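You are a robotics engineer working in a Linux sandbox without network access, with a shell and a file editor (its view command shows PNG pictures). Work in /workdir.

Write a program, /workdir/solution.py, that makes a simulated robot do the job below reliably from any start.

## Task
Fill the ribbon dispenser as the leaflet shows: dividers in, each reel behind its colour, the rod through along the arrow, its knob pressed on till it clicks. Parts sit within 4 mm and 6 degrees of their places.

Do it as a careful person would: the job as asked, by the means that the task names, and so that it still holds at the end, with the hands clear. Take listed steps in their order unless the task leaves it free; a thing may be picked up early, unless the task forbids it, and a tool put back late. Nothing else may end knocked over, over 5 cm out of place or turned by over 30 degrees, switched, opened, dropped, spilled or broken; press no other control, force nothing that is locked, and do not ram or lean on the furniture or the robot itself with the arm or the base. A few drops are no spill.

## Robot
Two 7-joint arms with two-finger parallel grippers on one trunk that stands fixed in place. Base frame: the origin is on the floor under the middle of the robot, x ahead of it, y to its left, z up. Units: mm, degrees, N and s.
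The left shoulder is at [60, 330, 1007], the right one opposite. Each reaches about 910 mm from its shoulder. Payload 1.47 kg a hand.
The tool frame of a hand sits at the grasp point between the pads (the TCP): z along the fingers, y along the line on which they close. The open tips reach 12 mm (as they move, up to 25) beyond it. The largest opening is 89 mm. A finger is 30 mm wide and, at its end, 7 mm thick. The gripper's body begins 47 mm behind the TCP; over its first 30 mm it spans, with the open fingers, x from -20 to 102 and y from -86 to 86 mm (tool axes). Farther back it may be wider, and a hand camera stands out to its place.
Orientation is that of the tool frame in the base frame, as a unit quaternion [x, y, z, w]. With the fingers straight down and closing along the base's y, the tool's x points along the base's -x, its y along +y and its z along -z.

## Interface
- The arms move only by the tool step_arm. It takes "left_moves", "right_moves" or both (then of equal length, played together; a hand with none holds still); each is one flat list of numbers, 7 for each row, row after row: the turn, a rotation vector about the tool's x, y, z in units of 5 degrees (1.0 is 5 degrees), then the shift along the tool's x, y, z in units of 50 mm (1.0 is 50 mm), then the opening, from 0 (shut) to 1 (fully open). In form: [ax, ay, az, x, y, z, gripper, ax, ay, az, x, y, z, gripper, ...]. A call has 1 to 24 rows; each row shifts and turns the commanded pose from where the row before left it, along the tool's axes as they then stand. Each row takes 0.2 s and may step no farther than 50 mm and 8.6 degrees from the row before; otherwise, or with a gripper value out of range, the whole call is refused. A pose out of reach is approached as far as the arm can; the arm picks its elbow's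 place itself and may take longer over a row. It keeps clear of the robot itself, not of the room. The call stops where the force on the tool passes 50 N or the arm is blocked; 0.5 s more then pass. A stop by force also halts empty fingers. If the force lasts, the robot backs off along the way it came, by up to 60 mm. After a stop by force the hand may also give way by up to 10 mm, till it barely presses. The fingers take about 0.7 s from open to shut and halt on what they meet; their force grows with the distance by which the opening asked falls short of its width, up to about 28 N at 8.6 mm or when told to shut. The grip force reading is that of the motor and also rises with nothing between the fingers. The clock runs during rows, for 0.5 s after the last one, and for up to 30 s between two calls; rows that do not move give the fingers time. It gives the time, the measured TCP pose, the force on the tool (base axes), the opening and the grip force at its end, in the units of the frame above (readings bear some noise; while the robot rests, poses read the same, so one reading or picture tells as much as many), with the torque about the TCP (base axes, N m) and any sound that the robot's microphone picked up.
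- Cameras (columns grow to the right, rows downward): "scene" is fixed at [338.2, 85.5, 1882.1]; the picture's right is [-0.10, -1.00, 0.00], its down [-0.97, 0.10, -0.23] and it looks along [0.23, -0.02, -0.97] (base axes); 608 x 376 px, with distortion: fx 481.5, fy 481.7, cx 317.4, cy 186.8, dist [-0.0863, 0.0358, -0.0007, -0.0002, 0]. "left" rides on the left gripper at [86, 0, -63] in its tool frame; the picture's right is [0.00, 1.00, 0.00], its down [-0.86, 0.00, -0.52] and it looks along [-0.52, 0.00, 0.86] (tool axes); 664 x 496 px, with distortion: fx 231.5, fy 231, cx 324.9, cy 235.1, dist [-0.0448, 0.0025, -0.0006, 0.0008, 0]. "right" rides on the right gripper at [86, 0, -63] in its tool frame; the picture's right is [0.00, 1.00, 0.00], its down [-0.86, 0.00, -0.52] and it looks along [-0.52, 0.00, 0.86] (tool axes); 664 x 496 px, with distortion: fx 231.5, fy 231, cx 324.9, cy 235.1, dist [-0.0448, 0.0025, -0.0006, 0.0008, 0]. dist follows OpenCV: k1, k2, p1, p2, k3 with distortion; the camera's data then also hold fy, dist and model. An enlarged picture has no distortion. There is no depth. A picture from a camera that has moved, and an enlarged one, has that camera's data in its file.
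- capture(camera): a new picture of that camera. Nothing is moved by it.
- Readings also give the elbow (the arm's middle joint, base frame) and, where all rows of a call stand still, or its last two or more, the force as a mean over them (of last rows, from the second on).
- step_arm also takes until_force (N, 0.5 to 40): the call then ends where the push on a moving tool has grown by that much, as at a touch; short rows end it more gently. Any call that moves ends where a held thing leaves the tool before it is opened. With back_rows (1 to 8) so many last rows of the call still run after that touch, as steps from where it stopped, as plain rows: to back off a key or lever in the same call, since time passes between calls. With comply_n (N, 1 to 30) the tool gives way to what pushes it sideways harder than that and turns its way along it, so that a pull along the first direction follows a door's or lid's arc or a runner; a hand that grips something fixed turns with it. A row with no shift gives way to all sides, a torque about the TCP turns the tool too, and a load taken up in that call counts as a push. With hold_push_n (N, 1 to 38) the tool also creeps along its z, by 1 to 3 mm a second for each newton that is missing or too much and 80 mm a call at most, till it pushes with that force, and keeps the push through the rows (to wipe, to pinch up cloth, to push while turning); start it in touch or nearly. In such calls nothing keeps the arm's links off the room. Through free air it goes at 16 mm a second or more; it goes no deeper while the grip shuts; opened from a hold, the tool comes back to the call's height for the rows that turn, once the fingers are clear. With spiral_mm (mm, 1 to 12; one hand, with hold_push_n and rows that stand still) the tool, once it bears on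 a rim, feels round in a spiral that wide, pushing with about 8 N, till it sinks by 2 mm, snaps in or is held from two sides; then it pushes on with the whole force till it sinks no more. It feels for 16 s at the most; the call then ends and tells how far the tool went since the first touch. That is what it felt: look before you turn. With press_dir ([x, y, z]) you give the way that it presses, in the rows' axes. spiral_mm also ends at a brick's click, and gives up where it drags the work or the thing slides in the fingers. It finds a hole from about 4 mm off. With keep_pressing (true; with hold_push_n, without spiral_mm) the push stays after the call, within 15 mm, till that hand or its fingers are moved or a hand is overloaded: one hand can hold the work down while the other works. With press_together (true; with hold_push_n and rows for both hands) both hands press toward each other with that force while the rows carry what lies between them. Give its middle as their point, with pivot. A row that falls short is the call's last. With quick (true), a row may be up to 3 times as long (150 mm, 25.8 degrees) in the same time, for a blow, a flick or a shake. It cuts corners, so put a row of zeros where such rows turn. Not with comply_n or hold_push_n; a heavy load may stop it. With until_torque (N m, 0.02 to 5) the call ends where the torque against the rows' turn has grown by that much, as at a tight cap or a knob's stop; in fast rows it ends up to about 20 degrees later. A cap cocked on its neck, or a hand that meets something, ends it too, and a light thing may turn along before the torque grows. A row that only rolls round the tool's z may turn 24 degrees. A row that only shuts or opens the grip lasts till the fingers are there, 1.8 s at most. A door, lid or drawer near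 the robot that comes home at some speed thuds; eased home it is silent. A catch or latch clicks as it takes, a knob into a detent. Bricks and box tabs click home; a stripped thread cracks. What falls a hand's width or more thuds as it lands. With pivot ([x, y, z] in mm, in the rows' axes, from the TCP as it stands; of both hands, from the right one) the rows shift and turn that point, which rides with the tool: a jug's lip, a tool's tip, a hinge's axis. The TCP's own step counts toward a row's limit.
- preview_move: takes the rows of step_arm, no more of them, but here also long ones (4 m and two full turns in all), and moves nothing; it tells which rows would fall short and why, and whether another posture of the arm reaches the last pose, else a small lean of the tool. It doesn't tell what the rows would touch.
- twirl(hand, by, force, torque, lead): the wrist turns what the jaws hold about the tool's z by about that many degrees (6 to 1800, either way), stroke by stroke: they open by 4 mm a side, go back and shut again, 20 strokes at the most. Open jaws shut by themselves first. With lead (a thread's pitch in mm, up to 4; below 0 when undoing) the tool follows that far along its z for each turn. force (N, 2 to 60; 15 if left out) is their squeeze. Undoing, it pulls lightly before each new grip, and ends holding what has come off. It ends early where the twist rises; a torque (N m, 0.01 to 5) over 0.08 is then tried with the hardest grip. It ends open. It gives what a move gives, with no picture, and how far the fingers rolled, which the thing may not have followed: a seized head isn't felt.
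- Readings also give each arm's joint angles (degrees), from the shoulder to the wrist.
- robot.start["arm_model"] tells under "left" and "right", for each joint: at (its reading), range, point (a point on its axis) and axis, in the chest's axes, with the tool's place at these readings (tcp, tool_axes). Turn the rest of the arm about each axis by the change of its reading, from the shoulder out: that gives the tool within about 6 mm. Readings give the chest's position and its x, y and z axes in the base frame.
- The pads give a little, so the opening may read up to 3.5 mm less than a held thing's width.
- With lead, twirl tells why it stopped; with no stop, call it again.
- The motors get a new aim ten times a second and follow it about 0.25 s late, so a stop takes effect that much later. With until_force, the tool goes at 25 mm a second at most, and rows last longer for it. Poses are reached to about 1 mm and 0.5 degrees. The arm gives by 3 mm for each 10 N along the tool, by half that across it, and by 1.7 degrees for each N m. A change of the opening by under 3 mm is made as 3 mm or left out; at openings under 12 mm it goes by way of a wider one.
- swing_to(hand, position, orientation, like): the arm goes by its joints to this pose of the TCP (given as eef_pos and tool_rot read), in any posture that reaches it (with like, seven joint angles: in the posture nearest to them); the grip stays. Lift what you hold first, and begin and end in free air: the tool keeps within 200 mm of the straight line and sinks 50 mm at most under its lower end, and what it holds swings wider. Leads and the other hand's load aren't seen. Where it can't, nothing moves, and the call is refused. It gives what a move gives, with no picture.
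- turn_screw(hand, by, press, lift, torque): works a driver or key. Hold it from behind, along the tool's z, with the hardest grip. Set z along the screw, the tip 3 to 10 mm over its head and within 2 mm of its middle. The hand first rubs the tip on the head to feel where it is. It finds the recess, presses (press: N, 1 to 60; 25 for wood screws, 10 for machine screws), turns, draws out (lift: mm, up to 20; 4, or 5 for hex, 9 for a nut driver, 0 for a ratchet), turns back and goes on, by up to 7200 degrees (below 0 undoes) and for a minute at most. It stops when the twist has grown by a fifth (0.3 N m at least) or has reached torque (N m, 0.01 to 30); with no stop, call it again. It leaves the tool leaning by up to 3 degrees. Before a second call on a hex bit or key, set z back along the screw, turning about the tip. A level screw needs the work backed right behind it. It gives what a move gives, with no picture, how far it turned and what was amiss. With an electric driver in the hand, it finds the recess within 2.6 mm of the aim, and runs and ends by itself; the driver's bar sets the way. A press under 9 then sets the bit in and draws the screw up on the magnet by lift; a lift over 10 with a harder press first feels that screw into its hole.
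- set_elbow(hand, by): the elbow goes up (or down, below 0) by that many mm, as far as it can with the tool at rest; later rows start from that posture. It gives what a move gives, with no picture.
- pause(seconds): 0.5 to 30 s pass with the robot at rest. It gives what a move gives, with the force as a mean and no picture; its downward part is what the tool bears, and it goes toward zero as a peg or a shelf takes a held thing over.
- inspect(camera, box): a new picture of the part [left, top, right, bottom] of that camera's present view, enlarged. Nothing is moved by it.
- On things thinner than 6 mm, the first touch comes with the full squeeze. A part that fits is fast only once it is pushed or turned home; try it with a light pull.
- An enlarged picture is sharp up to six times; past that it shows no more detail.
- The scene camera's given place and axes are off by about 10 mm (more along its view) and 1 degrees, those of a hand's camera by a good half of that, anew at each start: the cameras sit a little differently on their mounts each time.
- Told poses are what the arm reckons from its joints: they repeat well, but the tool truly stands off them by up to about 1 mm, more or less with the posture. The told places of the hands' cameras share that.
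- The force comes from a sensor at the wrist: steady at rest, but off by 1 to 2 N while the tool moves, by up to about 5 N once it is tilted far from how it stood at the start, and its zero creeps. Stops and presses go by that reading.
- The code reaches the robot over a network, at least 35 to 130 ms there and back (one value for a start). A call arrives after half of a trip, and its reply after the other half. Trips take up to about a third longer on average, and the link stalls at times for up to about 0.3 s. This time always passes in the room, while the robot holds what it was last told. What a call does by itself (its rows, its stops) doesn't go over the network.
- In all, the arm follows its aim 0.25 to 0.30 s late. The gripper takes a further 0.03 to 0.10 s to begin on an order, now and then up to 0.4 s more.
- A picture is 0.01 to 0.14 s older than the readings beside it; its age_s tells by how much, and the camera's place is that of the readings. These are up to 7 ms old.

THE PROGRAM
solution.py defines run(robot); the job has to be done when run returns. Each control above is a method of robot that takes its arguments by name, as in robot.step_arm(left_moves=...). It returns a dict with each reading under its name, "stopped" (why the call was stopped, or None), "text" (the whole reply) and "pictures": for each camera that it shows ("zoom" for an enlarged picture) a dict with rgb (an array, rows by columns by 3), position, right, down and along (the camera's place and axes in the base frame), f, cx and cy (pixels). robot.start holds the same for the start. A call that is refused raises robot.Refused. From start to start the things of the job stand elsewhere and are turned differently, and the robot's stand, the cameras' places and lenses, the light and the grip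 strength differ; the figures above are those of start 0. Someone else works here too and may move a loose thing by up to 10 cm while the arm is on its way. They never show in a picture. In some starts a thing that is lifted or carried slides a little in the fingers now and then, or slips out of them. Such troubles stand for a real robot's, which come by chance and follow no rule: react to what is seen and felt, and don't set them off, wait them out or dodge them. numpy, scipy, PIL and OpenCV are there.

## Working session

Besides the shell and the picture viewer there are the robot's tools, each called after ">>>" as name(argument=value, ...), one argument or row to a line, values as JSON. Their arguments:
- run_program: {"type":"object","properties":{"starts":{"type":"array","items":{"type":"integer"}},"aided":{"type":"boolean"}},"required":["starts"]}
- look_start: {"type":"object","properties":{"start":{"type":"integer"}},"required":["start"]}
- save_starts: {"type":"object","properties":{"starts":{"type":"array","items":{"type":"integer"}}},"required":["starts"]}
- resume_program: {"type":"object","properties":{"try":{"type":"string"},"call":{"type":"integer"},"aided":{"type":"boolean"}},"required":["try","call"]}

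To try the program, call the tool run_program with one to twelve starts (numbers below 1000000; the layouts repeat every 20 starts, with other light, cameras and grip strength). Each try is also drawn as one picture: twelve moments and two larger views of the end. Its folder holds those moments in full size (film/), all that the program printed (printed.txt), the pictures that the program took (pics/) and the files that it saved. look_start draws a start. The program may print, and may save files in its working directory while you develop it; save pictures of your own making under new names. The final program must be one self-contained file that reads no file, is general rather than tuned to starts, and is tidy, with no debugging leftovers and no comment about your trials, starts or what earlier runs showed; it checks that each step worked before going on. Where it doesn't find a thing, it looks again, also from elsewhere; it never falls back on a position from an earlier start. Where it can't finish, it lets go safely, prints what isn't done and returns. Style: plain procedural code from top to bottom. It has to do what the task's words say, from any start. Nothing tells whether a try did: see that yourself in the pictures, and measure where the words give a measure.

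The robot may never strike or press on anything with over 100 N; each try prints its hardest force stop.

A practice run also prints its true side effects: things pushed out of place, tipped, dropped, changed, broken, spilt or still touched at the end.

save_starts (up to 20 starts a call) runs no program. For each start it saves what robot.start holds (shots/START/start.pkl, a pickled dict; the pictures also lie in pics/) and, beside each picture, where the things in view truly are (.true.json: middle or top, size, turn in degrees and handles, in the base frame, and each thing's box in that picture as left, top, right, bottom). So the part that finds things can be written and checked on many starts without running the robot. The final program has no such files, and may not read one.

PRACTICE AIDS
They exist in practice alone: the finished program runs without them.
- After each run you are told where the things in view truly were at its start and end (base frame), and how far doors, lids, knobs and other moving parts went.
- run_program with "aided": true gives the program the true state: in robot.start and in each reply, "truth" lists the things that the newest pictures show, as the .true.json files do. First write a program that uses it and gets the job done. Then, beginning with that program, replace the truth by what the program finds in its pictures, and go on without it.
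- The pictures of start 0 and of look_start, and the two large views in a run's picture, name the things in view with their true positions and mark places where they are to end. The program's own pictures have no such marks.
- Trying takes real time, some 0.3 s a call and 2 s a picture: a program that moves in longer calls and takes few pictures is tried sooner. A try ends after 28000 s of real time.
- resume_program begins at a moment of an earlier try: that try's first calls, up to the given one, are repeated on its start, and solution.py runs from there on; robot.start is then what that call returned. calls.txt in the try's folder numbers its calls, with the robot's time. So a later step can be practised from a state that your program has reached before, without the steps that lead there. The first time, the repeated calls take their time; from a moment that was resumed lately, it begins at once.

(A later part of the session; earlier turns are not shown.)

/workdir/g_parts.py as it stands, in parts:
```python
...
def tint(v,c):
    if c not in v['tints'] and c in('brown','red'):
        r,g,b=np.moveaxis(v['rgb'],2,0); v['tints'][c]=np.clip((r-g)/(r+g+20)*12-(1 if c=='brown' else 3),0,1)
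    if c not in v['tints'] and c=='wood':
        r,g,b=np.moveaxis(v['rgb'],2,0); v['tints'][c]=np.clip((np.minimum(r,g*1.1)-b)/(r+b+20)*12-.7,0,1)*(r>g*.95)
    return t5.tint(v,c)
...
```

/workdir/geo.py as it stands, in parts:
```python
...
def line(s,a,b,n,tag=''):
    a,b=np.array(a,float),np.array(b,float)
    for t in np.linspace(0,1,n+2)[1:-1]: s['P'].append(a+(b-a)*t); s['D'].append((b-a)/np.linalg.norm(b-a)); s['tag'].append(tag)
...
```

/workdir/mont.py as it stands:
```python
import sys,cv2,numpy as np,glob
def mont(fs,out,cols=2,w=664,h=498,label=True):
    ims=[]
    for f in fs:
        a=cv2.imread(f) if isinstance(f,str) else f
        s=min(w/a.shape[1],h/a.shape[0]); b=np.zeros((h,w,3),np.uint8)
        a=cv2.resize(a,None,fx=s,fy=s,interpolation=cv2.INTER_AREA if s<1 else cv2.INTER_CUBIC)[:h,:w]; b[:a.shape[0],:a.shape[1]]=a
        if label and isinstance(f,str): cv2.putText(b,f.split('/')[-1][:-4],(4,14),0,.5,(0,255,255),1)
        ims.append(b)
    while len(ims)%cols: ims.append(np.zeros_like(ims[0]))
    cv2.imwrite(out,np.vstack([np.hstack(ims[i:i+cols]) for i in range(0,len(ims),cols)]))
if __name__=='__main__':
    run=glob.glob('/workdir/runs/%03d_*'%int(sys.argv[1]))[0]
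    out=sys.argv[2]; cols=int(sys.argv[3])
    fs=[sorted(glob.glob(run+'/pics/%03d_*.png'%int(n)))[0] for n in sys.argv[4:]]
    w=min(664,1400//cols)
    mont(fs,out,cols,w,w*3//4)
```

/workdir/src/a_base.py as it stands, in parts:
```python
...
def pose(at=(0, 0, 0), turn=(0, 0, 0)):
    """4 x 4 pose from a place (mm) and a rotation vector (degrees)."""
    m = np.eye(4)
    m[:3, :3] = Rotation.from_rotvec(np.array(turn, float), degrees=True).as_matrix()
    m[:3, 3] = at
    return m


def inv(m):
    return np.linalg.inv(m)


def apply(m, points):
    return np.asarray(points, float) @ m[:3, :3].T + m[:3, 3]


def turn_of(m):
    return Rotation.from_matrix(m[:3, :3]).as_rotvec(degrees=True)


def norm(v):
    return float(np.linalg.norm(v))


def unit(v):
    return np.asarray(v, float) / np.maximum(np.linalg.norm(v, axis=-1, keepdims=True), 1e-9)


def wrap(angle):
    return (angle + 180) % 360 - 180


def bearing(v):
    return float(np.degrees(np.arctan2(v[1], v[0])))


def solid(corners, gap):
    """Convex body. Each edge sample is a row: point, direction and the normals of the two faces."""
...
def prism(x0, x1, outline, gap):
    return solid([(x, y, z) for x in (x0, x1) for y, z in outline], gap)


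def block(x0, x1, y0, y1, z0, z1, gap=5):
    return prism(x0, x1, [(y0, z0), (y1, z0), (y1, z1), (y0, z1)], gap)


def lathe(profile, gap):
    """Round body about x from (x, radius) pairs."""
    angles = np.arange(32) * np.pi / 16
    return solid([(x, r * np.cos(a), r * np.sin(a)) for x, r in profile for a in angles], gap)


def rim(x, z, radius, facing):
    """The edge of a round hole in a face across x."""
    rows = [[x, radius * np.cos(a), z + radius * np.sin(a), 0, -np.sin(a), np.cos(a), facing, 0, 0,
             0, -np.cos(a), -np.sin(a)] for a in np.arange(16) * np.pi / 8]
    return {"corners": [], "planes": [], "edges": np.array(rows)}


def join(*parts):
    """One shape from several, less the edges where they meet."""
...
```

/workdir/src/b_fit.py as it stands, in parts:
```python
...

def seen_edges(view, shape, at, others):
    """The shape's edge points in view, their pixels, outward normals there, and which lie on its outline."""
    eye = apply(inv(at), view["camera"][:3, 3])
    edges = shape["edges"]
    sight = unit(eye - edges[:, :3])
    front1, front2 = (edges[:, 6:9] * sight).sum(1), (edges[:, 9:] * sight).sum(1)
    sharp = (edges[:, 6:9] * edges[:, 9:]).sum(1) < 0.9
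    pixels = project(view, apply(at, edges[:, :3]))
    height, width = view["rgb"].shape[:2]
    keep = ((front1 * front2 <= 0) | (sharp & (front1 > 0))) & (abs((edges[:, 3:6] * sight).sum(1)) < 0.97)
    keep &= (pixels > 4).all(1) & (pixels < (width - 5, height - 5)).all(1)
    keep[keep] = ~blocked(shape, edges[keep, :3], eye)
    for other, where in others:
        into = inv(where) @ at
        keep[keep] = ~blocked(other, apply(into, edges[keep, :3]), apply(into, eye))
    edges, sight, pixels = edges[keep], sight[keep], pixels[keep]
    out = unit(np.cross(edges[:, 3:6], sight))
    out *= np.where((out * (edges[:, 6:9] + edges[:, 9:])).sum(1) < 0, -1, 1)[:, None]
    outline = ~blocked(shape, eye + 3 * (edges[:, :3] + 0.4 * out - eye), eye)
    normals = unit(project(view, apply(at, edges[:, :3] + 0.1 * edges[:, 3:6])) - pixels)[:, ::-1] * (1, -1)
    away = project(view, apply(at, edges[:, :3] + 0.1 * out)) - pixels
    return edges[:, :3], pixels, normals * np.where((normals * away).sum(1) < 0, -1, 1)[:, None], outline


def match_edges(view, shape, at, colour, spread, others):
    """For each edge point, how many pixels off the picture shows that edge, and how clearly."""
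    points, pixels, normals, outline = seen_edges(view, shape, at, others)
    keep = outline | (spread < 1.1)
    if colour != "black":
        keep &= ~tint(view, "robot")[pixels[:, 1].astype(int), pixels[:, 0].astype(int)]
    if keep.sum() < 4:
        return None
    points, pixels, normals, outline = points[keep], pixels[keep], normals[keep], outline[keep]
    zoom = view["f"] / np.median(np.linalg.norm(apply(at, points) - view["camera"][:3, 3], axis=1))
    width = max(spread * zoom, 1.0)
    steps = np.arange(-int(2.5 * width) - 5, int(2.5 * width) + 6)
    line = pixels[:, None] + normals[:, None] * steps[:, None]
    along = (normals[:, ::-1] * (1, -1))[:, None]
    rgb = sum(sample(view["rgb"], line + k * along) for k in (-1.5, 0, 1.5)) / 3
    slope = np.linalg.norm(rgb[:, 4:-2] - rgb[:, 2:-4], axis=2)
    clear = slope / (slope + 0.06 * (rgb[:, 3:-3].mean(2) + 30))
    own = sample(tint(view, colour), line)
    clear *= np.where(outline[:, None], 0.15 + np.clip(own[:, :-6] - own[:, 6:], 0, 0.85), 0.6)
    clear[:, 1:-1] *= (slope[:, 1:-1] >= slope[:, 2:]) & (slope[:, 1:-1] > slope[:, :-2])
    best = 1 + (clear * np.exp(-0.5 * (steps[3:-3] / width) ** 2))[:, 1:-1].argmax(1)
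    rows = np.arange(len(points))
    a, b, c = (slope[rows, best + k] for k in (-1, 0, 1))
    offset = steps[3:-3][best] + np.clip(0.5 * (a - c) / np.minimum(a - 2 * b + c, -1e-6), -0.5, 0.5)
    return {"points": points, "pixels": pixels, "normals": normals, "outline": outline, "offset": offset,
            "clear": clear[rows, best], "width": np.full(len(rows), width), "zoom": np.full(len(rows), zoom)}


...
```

View /workdir/my/a.png

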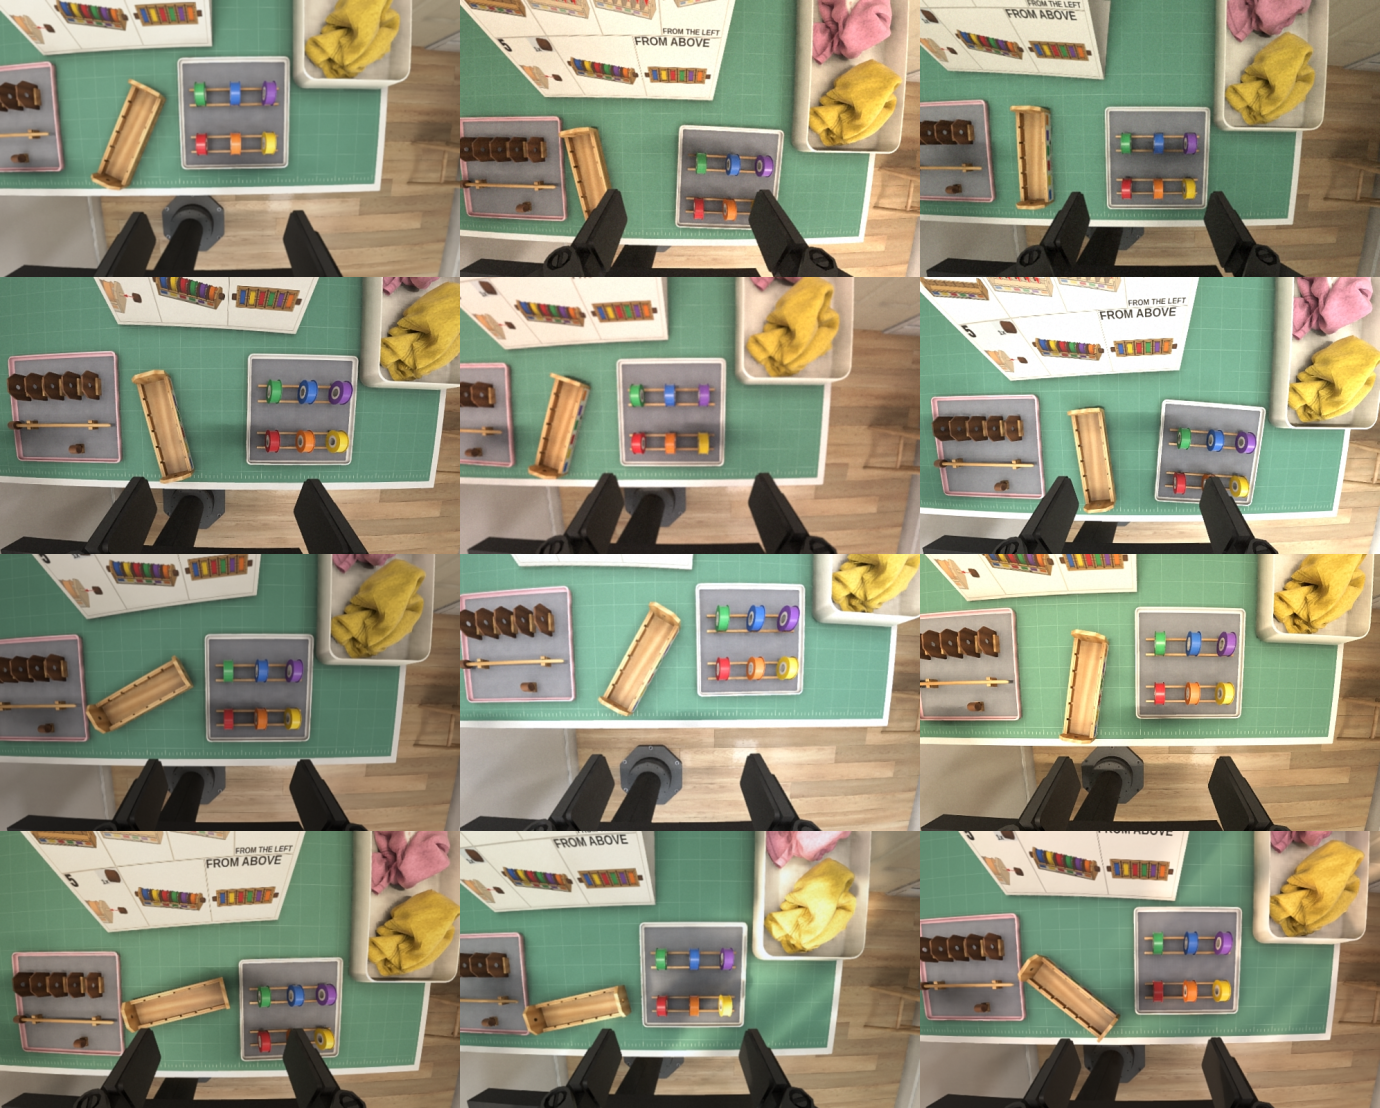

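```bash
cd /workdir && df -h /workdir | tail -1 && cat > src/a_model.py <<'E'


def gripper(opening):
    """The fingers as the hand's camera sees them, and the front edge of the gripper's body."""
    z = tip_reach(opening)
    parts = []
    for side in (-1, 1):
        y = side * opening / 2
        pad = [(k * x, y + side * t, z - back) for t in (0.05, 2) for k in (-1, 1)
               for x, back in ((14.6, 1.8), (12.8, 0), (14.6, 35.5), (12.8, 37.3))]
        back = join(block(-16, 16, y + side * 2, y + side * 7, z - 39, z - 1.4, 1.5),
                    block(-7.8, 7.8, y + side * 7, y + side * 14, z - 39, z - 10.2, 1.5))
        back["edges"] = back["edges"][back["edges"][:, 2] > z - 27]
        parts += [solid(pad, 1.5), back]
    body = np.array([[24.45, y, -46.5, 0, 1, 0, 0, 0, -1, -1, 0, 0] for y in range(-22, 23, 2)])
    return join(*parts, {"corners": [], "planes": [], "edges": body})


def bulk(opening):
    """What a hand hides from view, with a little to spare."""
    z = tip_reach(opening)
    parts = [block(-38, 26, -55, 55, -260, -45, 999)]
    for side in (-1, 1):
        y = side * opening / 2
        parts += [block(-16.8, 16.8, y - side * 0.3, y + side * 8, z - 42, z + 0.8, 999),
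                  solid([(x, y + side * t, z - 9.5) for x in (-9, 9) for t in (2, 15)]
                        + [(x, side * t, -46) for x in (-19, 19) for t in (2 + opening / 5, 66 + opening / 4)], 999)]
    return {"planes": [planes for part in parts for planes in part["planes"]]}


def tip_reach(opening):
    """How far the finger tips stand beyond the TCP; the fingers swing on 55 mm links."""
    return float(np.sqrt(55 ** 2 - (opening / 2 - 9) ** 2) - 30.95)


# The parts. Each has its origin on the rod's line, x along that line and z up.
AXIS = 36
SLOTS = (-76, -38, 0, 38, 76)
BAYS = (-95, -57, -19, 19, 57, 95)
ROD_LENGTH = 254.5
FRAME = join(
    block(-120, 120, -37, 37, -36, -26, 6),
    *[prism(k * 112, k * 120, [(-37, -26), (37, -26), (37, 6), (21, 20), (-21, 20), (-37, 6)], 4) for k in (-1, 1)],
    *[block(-112, 112, k * 32, k * 37, -26, -10.5, 6) for k in (-1, 1)],
    *[block(max(x - 16.5, -112), x + 16.5 + (x > 90) / 2, k * 27.5, k * 32, -26, -11, 4) for x in BAYS for k in (-1, 1)],
    *[rim(k * x, 4.5, k * facing) for x, facing in ((112, -1), (120, 1)) for k in (-1, 1)])
DIVIDER = join(prism(-2, 2, [(-28.7, -26), (28.7, -26), (30.9, -23.8), (30.9, 6), (15, 20), (-15, 20), (-30.9, 6),
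                             (-30.9, -23.8)], 1.3), rim(-2, 5.5, -1), rim(2, 5.5, 1))
REEL = join(lathe([(-10, 26), (-9, 26)], 2), lathe([(-9, 23.5), (9, 23.5)], 2), lathe([(9, 26), (10, 26)], 2),
            *[rim(k * 10, r, k) for k in (-1, 1) for r in (9, 14)])
ROD = join(lathe([(-18, 9), (-16, 11), (-1, 11), (0, 10)], 1.5),
           lathe([(0, 4), (ROD_LENGTH - 5.5, 4), (ROD_LENGTH, 1.8)], 3))
KNOB = join(lathe([(-9.5, 10), (-8.5, 11), (7.5, 11), (9.5, 9)], 1.2), rim(-9.5, 4.9, -1))

# Colours as hue, the doubt in it, and the least and the most saturation.
COLOURS = {"mat": (157, 14, 0.18, 0.42), "wood": (31, 6, 0.2, 0.68), "brown": (19, 6.5, 0.2, 0.6),
           "timber": (26, 14, 0.2, 0.68), "red": (-4, 11, 0.45, 1.2), "orange": (23, 9, 0.63, 1.2),
           "yellow": (46, 8, 0.55, 1.2), "green": (135, 13, 0.41, 1.2), "blue": (216, 18, 0.35, 1.2),
           "purple": (272, 22, 0.28, 1.2)}
RIBBONS = ("red", "orange", "yellow", "green", "blue", "purple")
E
python3 - <<'E'
s=open('/workdir/src/a_base.py').read()
s=s.replace('''def rim(x, z, radius, facing):
    """The edge of a round hole in a face across x."""
    rows = [[x, radius * np.cos(a), z + radius * np.sin(a), 0,''','''def rim(x, radius, facing):
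    """The edge of a round hole about x."""
    rows = [[x, radius * np.cos(a), radius * np.sin(a), 0,''')
open('/workdir/src/a_base.py','w').write(s)
s=open('/workdir/src/b_fit.py').read()
s=s.replace('''    if colour != "black":
        keep &= ~tint(view, "robot")[pixels[:, 1].astype(int), pixels[:, 0].astype(int)]
''','')
s=s.replace('''def seen_edges(''','''def tint(view, colour):
    """How surely each pixel has that colour, from 0 to 1."""
    if colour not in view["tints"]:
        hue, saturation, value = cv2.split(view["hsv"])
        if colour == "black":
            sure = (0.36 - value) / 0.12
        else:
            middle, doubt, least, most = COLOURS[colour]
            sure = np.minimum((doubt - abs(wrap(hue - middle))) / 3,
                              np.minimum(saturation - least, most - saturation) / 0.06) + 0.5
        view["tints"][colour] = np.clip(sure, 0, 1).astype(np.float32)
    return view["tints"][colour]


def seen_edges(''')
open('/workdir/src/b_fit.py','w').write(s)
E
cat > src/c_robot.py <<'E'


# ---------------------------------------------------------------- the robot

HANDS = ("left", "right")
SIDE = {"left": 1, "right": -1}
OTHER = {"left": "right", "right": "left"}
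MOUNT = pose((86, 0, -63), (0, -31.17, 0)) @ pose(turn=(0, 0, 90))
STATE = {}


def call(name, **arguments):
    reply = getattr(STATE["robot"], name)(**arguments)
    STATE["reading"].update(reply)
    return reply


def reading(hand, what):
    return STATE["reading"][f"{hand}_{what}"]


def tool(hand):
    return pose(reading(hand, "eef_pos"), Rotation.from_quat(reading(hand, "tool_rot")).as_rotvec(degrees=True))


def aimed(at, heading, pitch=0):
    """Tool pose with the fingers down and the camera toward the heading; pitch leans the fingers that way."""
    return pose(at, (0, 0, heading)) @ pose(turn=(180, 0, 0)) @ pose(turn=(0, pitch, 0))


def shifted(m, by):
    return pose(by) @ m


def heading_of(m):
    return bearing(m[:3, 1]) + 90


def from_shoulder(hand, m):
    return m[:3, 3] - (60, SIDE[hand] * 330, 1007)


def twist(hand, m):
    """About how far the last joint stands from the middle of its range."""
    return wrap(heading_of(m) - bearing(from_shoulder(hand, m)))


def stretch(hand, m):
    """How far the arm has to stretch for a tool pose; it ends at about 640."""
    wrist = from_shoulder(hand, m) - 247 * m[:3, 2]
    along = wrist @ m[:3, 2]
    return float(np.hypot(along, norm(wrist - along * m[:3, 2]) - 76))


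def move(hand, *goals, opening=None, step=45, rest=2, **options):
    """Go through the goals in straight lines, turning the way that the wrist allows. True if nothing stopped it."""
    if opening is not None:
        STATE["opening"][hand] = float(np.clip(opening / 89, 0, 1))
    now = tool(hand)
    middle = bearing(from_shoulder(hand, now)) + SIDE[hand] * reading(hand, "joint angles")[6]
    heading = middle + wrap(heading_of(now) - middle)
    rows = []
    for goal in goals:
        end = bearing(from_shoulder(hand, goal)) + twist(hand, goal)
        lean = pose(turn=(0, 0, -heading)) @ now
        change = turn_of(inv(lean) @ pose(turn=(0, 0, -end)) @ goal)
        start = now[:3, 3].copy()
        count = int(np.ceil(max(norm(goal[:3, 3] - start) / step, (abs(end - heading) + norm(change)) / 8, 1)))
        for share in np.arange(1, count + 1) / count:
            there = pose(turn=(0, 0, heading + (end - heading) * share)) @ lean @ pose(turn=change * share)
            there[:3, 3] = start + (goal[:3, 3] - start) * share
            row = inv(now) @ there
            rows.append([*turn_of(row) / 5, *row[:3, 3] / 50])
            now = there
        heading = end
    rows += [[0] * 6] * rest
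    for first in range(0, len(rows), 24):
        flat = [float(v) for row in rows[first:first + 24] for v in (*row, STATE["opening"][hand])]
        reply = call("step_arm", **{f"{hand}_moves": flat}, **options)
        STATE["heard"] += reply["text"]
        if reply["stopped"]:
            return False
    return True


def move_exactly(hand, goal, back):
    """End on the goal within a quarter of a millimetre. Tiny steps don't move the arm, so each one starts from back."""
    for _ in range(4):
        now = tool(hand)
        if norm(np.cross(goal[:3, 3] - now[:3, 3], unit(back))) < 0.25 and norm(goal[:3, 3] - now[:3, 3]) < 1 \
                and norm(turn_of(inv(now) @ goal)) < 0.25:
            break
        move(hand, shifted(goal, back), goal, step=10)


def jaws(hand, opening):
    move(hand, opening=opening, rest=3)
    return reading(hand, "gripper_width")


def travel(hand, goal, opening=None):
    """Go up to where nothing stands, across, and down to the goal."""
    now = tool(hand)
    height = STATE["table"] + 165
    way = [shifted(m, (0, 0, height - m[2, 3])) for m in (now, goal) if m[2, 3] < height - 5]
    if not move(hand, *way, goal, opening=opening, step=40):
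        return False
    return norm(tool(hand)[:3, 3] - goal[:3, 3]) < 8


def park(hand):
    travel(hand, aimed((430, SIDE[hand] * 400, 1020), 0, 10))


def look(hand, shape=None, at=None, margin=15, box=(0, 0, 664, 496)):
    """A picture from the hand's camera, enlarged on a shape if one is given."""
    now = tool(hand)
    camera = now @ STATE["mount"][hand]
    if shape is not None:
        lens = STATE["robot"].start["pictures"][hand]
        points = apply(inv(camera) @ at, np.vstack(shape["corners"]))
        flat = points[:, :2] / np.maximum(points[:, 2:], 20)
        flat = flat * np.maximum(1 - 0.04 * (flat ** 2).sum(1, keepdims=True), 0.8) * lens["f"] + (lens["cx"], lens["cy"])
        spare = margin * lens["f"] / max(points[:, 2].mean(), 20)
        low, high = np.clip(flat.min(0) - spare, 0, (664, 496)), np.clip(flat.max(0) + spare, 0, (664, 496))
        half = np.clip(max((high - low) / (4, 3)), 28, 165) * np.array([2, 1.5])
        middle = np.clip((low + high) / 2, half, (664, 496) - half)
        box = (*middle - half, *middle + half)
    picture = call("inspect", camera=hand, box=[int(v) for v in box])["pictures"]["zoom"]
    rgb = picture["rgb"].astype(np.float32) / STATE["white"][hand]
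    return {"rgb": cv2.GaussianBlur(rgb, (0, 0), 0.8), "tints": {},
            "hsv": cv2.cvtColor(cv2.GaussianBlur(rgb, (0, 0), 1.2) / 255, cv2.COLOR_RGB2HSV),
            "f": picture["f"], "centre": np.array([picture["cx"], picture["cy"]]), "camera": camera,
            "hidden by": [(bulk(reading(h, "gripper_width")), tool(h)) for h in HANDS]}


def calibrate(hand):
    """Find how the camera sits on the hand from the fingers in its pictures, and its colour cast from the grey body."""
    for place in ((540, 200, 960), (500, 100, 1000), (520, 300, 1000)):
        travel(hand, aimed(np.array(place) * (1, SIDE[hand], 1), 0, 40))
        sights = []
        for opening, box in ((89, (130, 215, 530, 495)), (45, (190, 240, 470, 450)), (13, (130, 215, 530, 495)),
                             (13, (220, 250, 440, 415))):
            width = jaws(hand, opening)
            sights.append(({**look(hand, box=box), "camera": MOUNT, "hidden by": []}, gripper(width)))
        at, _ = fit(sights[:1], np.eye(4), (6, 6, 6, 0, 0, 0), "black", (8, 6, 4, 3, 2))
        at, share = fit(sights, at, (4, 4, 4, 0.7, 0.7, 0.7), "black", (3, 2, 1.2, 1.2, 0.6, 0.4, 0.3, 0.2, 0.2, 0.2))
        if share > 0.65:
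            grey = np.median(sights[2][0]["rgb"][-8:, 250:400].reshape(-1, 3), axis=0)
            STATE["mount"][hand], STATE["white"][hand] = inv(at) @ MOUNT, grey / grey.mean()
            return
    raise RuntimeError(f"the {hand} camera does not show its fingers clearly")
E
cat > src/z_run.py <<'E'


def begin(robot):
    STATE.clear()
    STATE.update(robot=robot, reading=dict(robot.start), table=740.0, heard="", placed={},
                 opening={hand: 1.0 for hand in HANDS}, mount={hand: MOUNT for hand in HANDS},
                 white={hand: np.ones(3, np.float32) for hand in HANDS})
E
cat > dev.py <<'E'
"""development helpers: loads src/*.py into one namespace"""
import glob,pickle,sys,time,types,os,linecache
from mont import mont
def source(): return ''.join(open(f).read() for f in sorted(glob.glob('/workdir/src/*.py')))
sol=types.ModuleType('sol'); _s=source(); linecache.cache['sol']=(len(_s),None,_s.splitlines(True),'sol'); exec(compile(_s,'sol','exec'),sol.__dict__)
globals().update({k:v for k,v in sol.__dict__.items() if not k.startswith('__')})
np.set_printoptions(precision=2,suppress=True,linewidth=200)
def overlay(v,items,scale=1):
    a=np.clip(v['rgb'],0,255).astype(np.uint8)[...,::-1].copy()
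    if scale!=1: a=cv2.resize(a,None,fx=scale,fy=scale,interpolation=cv2.INTER_CUBIC)
    for s,M,*o in items:
        P,u,n,out=sol.seen_edges(v,s,M,list(o[0] if o else [])+list(v.get('hidden by',[])))
        for p,m,k in zip(u,n,out):
            t=m[::-1]*[1,-1]*1.5; p=(p+.5)*scale-.5
            cv2.line(a,tuple(((p-t)*16).astype(int)),tuple(((p+t)*16).astype(int)),(255,0,255) if k else (255,255,0),1,cv2.LINE_AA,4)
    return a
def fmt(M): return '[%.1f %.1f %.1f|%.1f %.1f %.1f]'%(*M[:3,3],*Rotation.from_matrix(M[:3,:3]).as_euler('xyz',degrees=True))
def fmte(M): return '[%.2f %.2f %.2f|%.2f %.2f %.2f]'%(*M[:3,3],*turn_of(M))
D={'n':0,'fit':0,'truth':[],'f':None,'views':{}}
def log(*a):
    if D['f'] is None: D['f']=open('log.txt','w',buffering=1)
    print(*a,file=D['f'])
def name_of(s): return next((k for k in('FRAME','DIVIDER','REEL','ROD','KNOB') if getattr(sol,k) is s),'shape')
def hook():
    import warnings; warnings.simplefilter('ignore'); cv2.setNumThreads(1)
    o=dict(sol.__dict__); os.makedirs('ov',exist_ok=True)
    def call(name,**kw):
        r=o['call'](name,**kw); D['n']+=1
        if r.get('truth') is not None and r.get('pictures'): D['truth']=r['truth']
        if r.get('stopped') or 'sound' in r.get('text','').lower() or 'heard' in r.get('text','').lower(): log('   ! call',D['n'],r.get('stopped'),[l for l in r['text'].splitlines() if 'sound' in l.lower() or 'heard' in l.lower()])
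        return r
    def move(hand,*goals,**kw):
        ok=o['move'](hand,*goals,**kw); M=tool(hand); j=reading(hand,'joint angles')
        e=''
        if goals: e='err %s %s'%(M[:3,3]-goals[-1][:3,3],turn_of(M@inv(goals[-1])))
        log(' c%d %s %s:'%(D['n'],sys._getframe(1).f_code.co_name,hand[0]),M[:3,3].round(1),'h%.0f'%wrap(heading_of(M)),e,'w',reading(hand,'gripper_width'),'F',reading(hand,'ft_force'),'j',np.round(j).astype(int),'' if ok else 'STOP')
        return ok
    def look(hand,*a,**kw):
        v=o['look'](hand,*a,**kw); v['n']=D['n']; v['truth']=D['truth']; v['hand']=hand
        pickle.dump({**v,'rgb':cv2.imencode('.png',np.clip(v['rgb'],0,255).round().astype(np.uint8))[1],'hsv':None,'tints':{},'tool':tool(hand),'w':reading(hand,'gripper_width')},open('ov/%03d.pkl'%D['n'],'wb'))
        return v
    def fit(sights,at,freedom,colour,spreads,others=()):
        M,q=o['fit'](sights,at,freedom,colour,spreads,others); who=sys._getframe(1).f_code.co_name
        if who in('detect',): return M,q
        D['fit']+=1; nm=name_of(sights[0][1])
        key={'FRAME':'frame','DIVIDER':'divider','REEL':colour+' satin','ROD':'ribbon rod','KNOB':'knob'}.get(nm,'?')
        c=apply(M,[(0,0,-8) if nm=='FRAME' else (0,0,-3) if nm=='DIVIDER' else (118.5,0,0) if nm=='ROD' else (0,0,0)])[0]
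        T=sorted([t for t in sights[-1][0].get('truth') or [] if key in t['name']],key=lambda t:norm(t['centre']-c))
        log(' fit%d %s %s pics %s q%.2f'%(D['fit'],who,nm,[v['n'] for v,_ in sights],q),fmt(M),'moved',fmte(inv(at)@M),('vs truth %s yaw %s tilt %s'%((c-T[0]['centre']).round(1),T[0].get('yaw'),T[0].get('tilt'))) if T else '')
        for v,s in sights: cv2.imwrite('ov/f%03d_%03d.jpg'%(D['fit'],v['n']),overlay(v,[(s,M,others)]))
        return M,q
    sol.call,sol.move,sol.look,sol.fit=call,move,look,fit
    globals().update(call=call,move=move,look=look,fit=fit)
def loadview(run,n):
    v=pickle.load(open('%s/ov/%03d.pkl'%(run,n),'rb')); v['rgb']=cv2.imdecode(v['rgb'],1).astype(np.float32)
    v['hsv']=cv2.cvtColor(cv2.GaussianBlur(v['rgb'],(0,0),.9)/255,cv2.COLOR_RGB2HSV); return v
E
python3 -c "
from dev import *
print([len(s['edges']) for s in (FRAME,DIVIDER,REEL,ROD,KNOB)]); t=time.time(); bulk(30); print(time.time()-t); print(heading_of(aimed((0,0,0),40,20)))"
```

```text
/dev/vda        252G  2.1G   80G   3% /
[648, 350, 672, 3264, 656]
0.001985788345336914
39.99999999999999
```

```bash
cd /workdir && cat > solution.py <<'E'
import sys; sys.path.insert(0,'/workdir')
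import dev; dev.hook()
from dev import *
COARSE=(5,3,2,1.3,.8,.5,.3,.25); FINE=(2,1.3,.8,.5,.3,.25,.2)
def grasp(point,heading,pitch,width): return aimed(point,heading,pitch)@pose((0,0,-tip_reach(width)))
K={'divider':dict(shape=DIVIDER,colour='brown',grasp=grasp((0,0,-4),-90,15,4),open=28,loose=(.15,2,2,4,.2,.2)),
   'reel':dict(shape=REEL,grasp=grasp((0,0,-8.5),0,0,52),open=70,loose=(2,.15,2,0,4,.2)),
   'rod':dict(shape=ROD,colour='timber',grasp=grasp((125,0,-12),0,0,8),open=34,loose=(2,.15,2,0,4,.2)),
   'head':dict(shape=ROD,colour='timber',grasp=grasp((-18,0,-12),180,0,22),open=44,loose=(2,.15,2,0,4,.2)),
   'knob':dict(shape=KNOB,colour='brown',grasp=grasp((8.5,0,-7),0,0,22),open=42,loose=(2,.15,2,0,4,.2))}
def truth(n): return [t for t in dev.D['truth'] if n in t['name']]
def placed(): return [(s,STATE['frame']@m) for s,m in STATE['placed'].values()]
def view_from(target,heading,slope,distance,pitch=None):
    m=aimed((0,0,0),heading,slope+5 if pitch is None else pitch); sight=aimed((0,0,0),heading,slope)[:3,2]
    return shifted(m,np.array(target)-distance*sight-apply(m,MOUNT[:3,3]))
def locate_frame(hand,near=None,others=()):
    F=STATE['frame']; v=look(hand,FRAME,F); S=[(v,FRAME)]
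    F,q=fit(S,F,(4,4,1.5,.2,.2,3),'wood',COARSE,placed()+list(others))
    if near is not None:
        S.append((look(hand,DIVIDER,F@pose((near,0,0)),25),FRAME)); F,q=fit(S,F,(1,1,1,.15,.15,.5),'wood',FINE[2:],placed()+list(others))
    STATE['frame']=F; return S
def pick(hand,k,at,colour=None,lift=70,free=(4,4,1,.3,.3,4)):
    k=K[k]; colour=colour or k['colour']
    travel(hand,at@k['grasp']@pose((0,0,-65)),k['open']+14)
    v=look(hand,k['shape'],at); at,q=fit([(v,k['shape'])],at,free,colour,COARSE)
    goal=at@k['grasp']; move(hand,goal@pose((0,0,-35)),opening=k['open'],rest=1); move(hand,goal,step=10,until_force=5)
    w=jaws(hand,0); held=inv(tool(hand))@at; held[1,3]=0; held[:3,:3]=inv(k['grasp'])[:3,:3]
    if lift: move(hand,shifted(tool(hand),(0,0,lift)),step=20)
    return held
def inhand(hand,k,held,colour=None,extra=(),others=(),free=None):
    k=K[k]; T=tool(hand); v=look(hand,k['shape'],T@held,8)
    at,q=fit([(v,k['shape'])]+[(e,k['shape']) for e in extra],T@held,free or k['loose'],colour or k['colour'],COARSE[1:],others)
    log('  INHAND change',fmte(inv(held)@inv(T)@at)); return inv(T)@at
def witness(hand,shape,at,near):
    F=STATE['frame']; S=locate_frame(hand,None,[(shape,at)]); v=look(hand,shape,near,15) if shape is not ROD else look(hand,REEL,near,30)
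    F2,q=fit(S+[(v,FRAME)],STATE['frame'],(1,1,1,.15,.15,.5),'wood',FINE[2:],placed()+[(shape,at)])
    log('  arm offset',fmte(inv(F)@F2)); STATE['frame']=F
    return [{**u,'camera':F@inv(F2)@u['camera']} for u in (S[0][0],v)]
def run(robot):
    begin(robot); T0={}
    for h in HANDS:
        calibrate(h); jaws(h,89); travel(h,aimed((500,SIDE[h]*230,1050),0,25)); look(h)
        for t in dev.D['truth']: T0[t['name']+str(t['centre'])]=t
        park(h)
    find=lambda n:[t for t in T0.values() if n in t['name']]
    rod=find('ribbon rod')[0]['centre']; ym=(rod[1]-148+find('red satin')[0]['centre'][1]+55)/2; target=pose((np.clip(rod[0]-20,450,575),ym,776),(0,0,90))
    f=find('frame')[0]; F=STATE['frame']=pose((*f['centre'][:2],776),(0,0,f['yaw']))
    h=min(HANDS,key=lambda h:norm(from_shoulder(h,F))); turn=wrap(90-f['yaw']); G=grasp((0,0,-24),0 if turn>0 else 180,0,74)
    off=min((-50,-25,0,25,50),key=lambda x:max(stretch(h,F@pose((x,0,0))@G),610)+abs(x)/10); G=pose((off,0,0))@G
    travel(h,shifted(F@G,(0,0,90)),89); locate_frame(h); F=STATE['frame']
    move(h,shifted(F@G,(0,0,40)),rest=1); move(h,F@G,step=10,until_force=5); jaws(h,0)
    a=shifted(F,(0,0,16)); b=shifted(a,(*(target-F)[:2,3],0)); move(h,a@G,b@G,shifted(target,(0,0,16))@G,step=25)
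    move(h,shifted(target,(0,0,F[2,3]-777))@G,step=5,until_force=4); jaws(h,89); move(h,shifted(tool(h),(0,0,100)))
    STATE['frame']=target; locate_frame(h); park(h)
    divs=sorted(find('divider'),key=lambda t:t['centre'][1])
    for x,t in zip(SLOTS,divs):
        log('DIVIDER',x); seat=STATE['frame']@pose((x,0,0))
        held=pick('left','divider',pose((*t['centre'][:2],771),(0,0,90)))
        travel('right',view_from(seat[:3,3]+(0,0,20),90,50,230),89)
        travel('left',shifted(seat,(0,0,55))@inv(held)); move('left',shifted(seat,(0,0,24))@inv(held),step=10,until_force=5)
        locate_frame('left',x,[(DIVIDER,tool('left')@held)]); inhand('left','divider',held)
        held=inhand('left','divider',held,extra=witness('right',DIVIDER,tool('left')@held,tool('left')@held)[1:],others=placed()+[(FRAME,STATE['frame'])])
        seat=STATE['frame']@pose((x,0,0)); move_exactly('left',shifted(seat,(0,0,18))@inv(held),np.array([0,0,5.]))
        move('left',shifted(seat,(0,0,-1))@inv(held),step=3,until_force=4); log('  DEPTH',fmte(inv(seat)@tool('left')@held))
        jaws('left',20); move('left',shifted(tool('left'),(0,0,80)),step=20); STATE['placed'][x]=(DIVIDER,pose((x,0,0)))
    park('left')
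    for x,c in zip(BAYS,('blue','yellow','red','green','purple','orange')):
        log('REEL',x,c); seat=STATE['frame']@pose((x,0,0))
        held=pick('right','reel',pose(find(c+' satin')[0]['centre'],(0,0,90)),c)
        travel('right',shifted(seat,(0,0,58))@inv(held)); locate_frame('right',None,[(REEL,tool('right')@held)]); held=inhand('right','reel',held,c)
        seat=STATE['frame']@pose((x,0,0)); move('right',shifted(seat,(0,0,40))@inv(held),step=10,rest=1)
        move('right',shifted(seat,(0,0,-.5))@inv(held),step=5,until_force=4); log('  DEPTH',fmte(inv(seat)@tool('right')@held))
        jaws('right',62); move('right',shifted(tool('right'),(0,0,90)),step=20); STATE['placed'][x]=(REEL,pose((x,0,0)))
        fit([(look('right',REEL,seat),REEL)],seat,(3,3,1,0,3,5),c,COARSE,[p for p in placed() if norm(p[1][:3,3]-seat[:3,3])>5]+[(FRAME,STATE['frame'])])
    park('right'); log('ROD')
    held=pick('left','rod',pose(np.array(rod)+(0,118.5,0),(0,0,-90)),free=(4,4,1,0,.3,3))
    travel('left',STATE['frame']@pose((-150,0,110))@inv(held)); held=inhand('left','rod',held)
    held=pick('right','head',tool('left')@held,lift=0,free=(2,2,2,0,.5,.5)); jaws('left',40); move('left',shifted(tool('left'),(0,0,50)))
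    travel('left',shifted(tool('left'),(0,250,0)))
    held=inhand('right','head',held); locate_frame('right',None,[(ROD,tool('right')@held)]); F=STATE['frame']
    line=lambda gap:STATE['frame']@pose((-120-ROD_LENGTH-gap,0,0))
    move('right',shifted(line(35),(0,0,110))@inv(held),line(35)@inv(held),step=30)
    tip=line(35)@pose((ROD_LENGTH,0,0)); E=[]
    for hd,sl in((-70,20),(-65,52)):
        travel('left',view_from(tip[:3,3],hd,sl,230),89); E+=witness('left',ROD,tool('right')@held,tip)[1:]
    inhand('right','head',held); held=inhand('right','head',held,extra=E,others=placed()+[(FRAME,F)],free=(2,1,2,0,3,.5))
    move_exactly('right',line(5)@inv(held),-5*F[:3,0])
    for gap in(-40,-110,-180):
        move('right',line(gap)@inv(held),step=10,until_force=4); look('left')
    locate_frame('right',None,[(ROD,tool('right')@held)]); inhand('right','head',held)
    move('right',line(-ROD_LENGTH+.3)@inv(held),step=10,until_force=6); look('left')
    log('KNOB'); rodpose=held
    held=pick('left','knob',pose(find('knob')[0]['centre'],(0,0,-90)))
    seat=lambda gap:STATE['frame']@pose((130+gap,0,0))
    travel('left',seat(35)@inv(held)); locate_frame('left',None,[(KNOB,tool('left')@held)]); held=inhand('left','knob',held)
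    move_exactly('left',seat(18)@inv(held),5*F[:3,0])
    for gap in(10,6,3,0,-2,-4,-6,-8):
        ok=move('left',seat(gap)@inv(held),step=2,until_force=30); log('   R',reading('right','eef_pos'),reading('right','ft_force'))
        if 'click' in STATE['heard'] or abs(reading('left','ft_force')[1])>30: break
    log(STATE['reading']['text'])
    look('left',KNOB,seat(0),30); jaws('left',44); jaws('right',44)
    for h in HANDS: move(h,shifted(tool(h),(0,0,100)),step=20); locate_frame(h)
    log(dev.D['truth'])
E
echo ok
```

```text
ok
```

>>> run_program(
  starts=[0],
  aided=true,
)

```text
start 0: the program ran to its end; ended at 462 s after 306 calls; force stops 3, the hardest at 65 N; side effects: ribbon case is still touched; ribbon divider1 is still touched; picture: runs/008_start0/film.png
truly, at the start (base frame, mm): dispenser frame middle [581.0, -10.0, 768.0], turned 153.0 degrees; ribbon divider middle [687.0, 426.0, 768.0], turned -90.0 degrees; ribbon divider middle [687.0, 378.0, 768.0], turned -90.0 degrees; ribbon divider middle [687.0, 330.0, 768.0], turned -90.0 degrees; ribbon divider middle [687.0, 282.0, 768.0], turned -90.0 degrees; ribbon divider middle [687.0, 234.0, 768.0], turned -90.0 degrees; blue satin reel middle [670.0, -260.0, 771.0], turned -180.0 degrees; yellow satin reel middle [560.0, -335.0, 771.0], turned -180.0 degrees; red satin reel middle [560.0, -185.0, 771.0], turned -180.0 degrees; green satin reel middle [670.0, -185.0, 771.0], turned -180.0 degrees; purple satin reel middle [670.0, -335.0, 771.0], turned -180.0 degrees; orange satin reel middle [560.0, -260.0, 771.0], turned -180.0 degrees; ribbon rod middle [594.0, 330.0, 763.0], turned 0.0 degrees; rod end knob middle [535.0, 290.0, 762.0], turned -82.0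 degrees
truly, at the end (base frame, mm): dispenser frame middle [557.0, 115.0, 838.0], turned 92.0 degrees; ribbon divider middle [556.0, 190.0, 848.0], turned -88.0 degrees; ribbon divider middle [557.0, 150.0, 847.0], turned -90.0 degrees; ribbon divider middle [559.0, 114.0, 843.0], turned -88.0 degrees; ribbon divider middle [560.0, 76.0, 840.0], turned -88.0 degrees; ribbon divider middle [561.0, 38.0, 837.0], turned -88.0 degrees; blue satin reel middle [567.0, 13.0, 837.0], turned 173.0 degrees; yellow satin reel middle [565.0, 50.0, 840.0], turned 172.0 degrees; red satin reel middle [564.0, 88.0, 843.0], turned 172.0 degrees; green satin reel middle [563.0, 126.0, 846.0], turned 172.0 degrees; purple satin reel middle [762.0, 56.0, 766.0], turned -178.0 degrees; orange satin reel middle [771.0, 101.0, 766.0], turned 179.0 degrees; ribbon rod middle [589.0, 256.0, 748.0], turned -89.0 degrees; rod end knob middle [541.0, 369.0, 762.0], turned -87.0 degrees; white reel tray middle [631.0, -260.0, 746.0], turned -90.0 degrees; pink parts tray middle [643.0, 406.0, 752.0], turned -92.0 degrees
```

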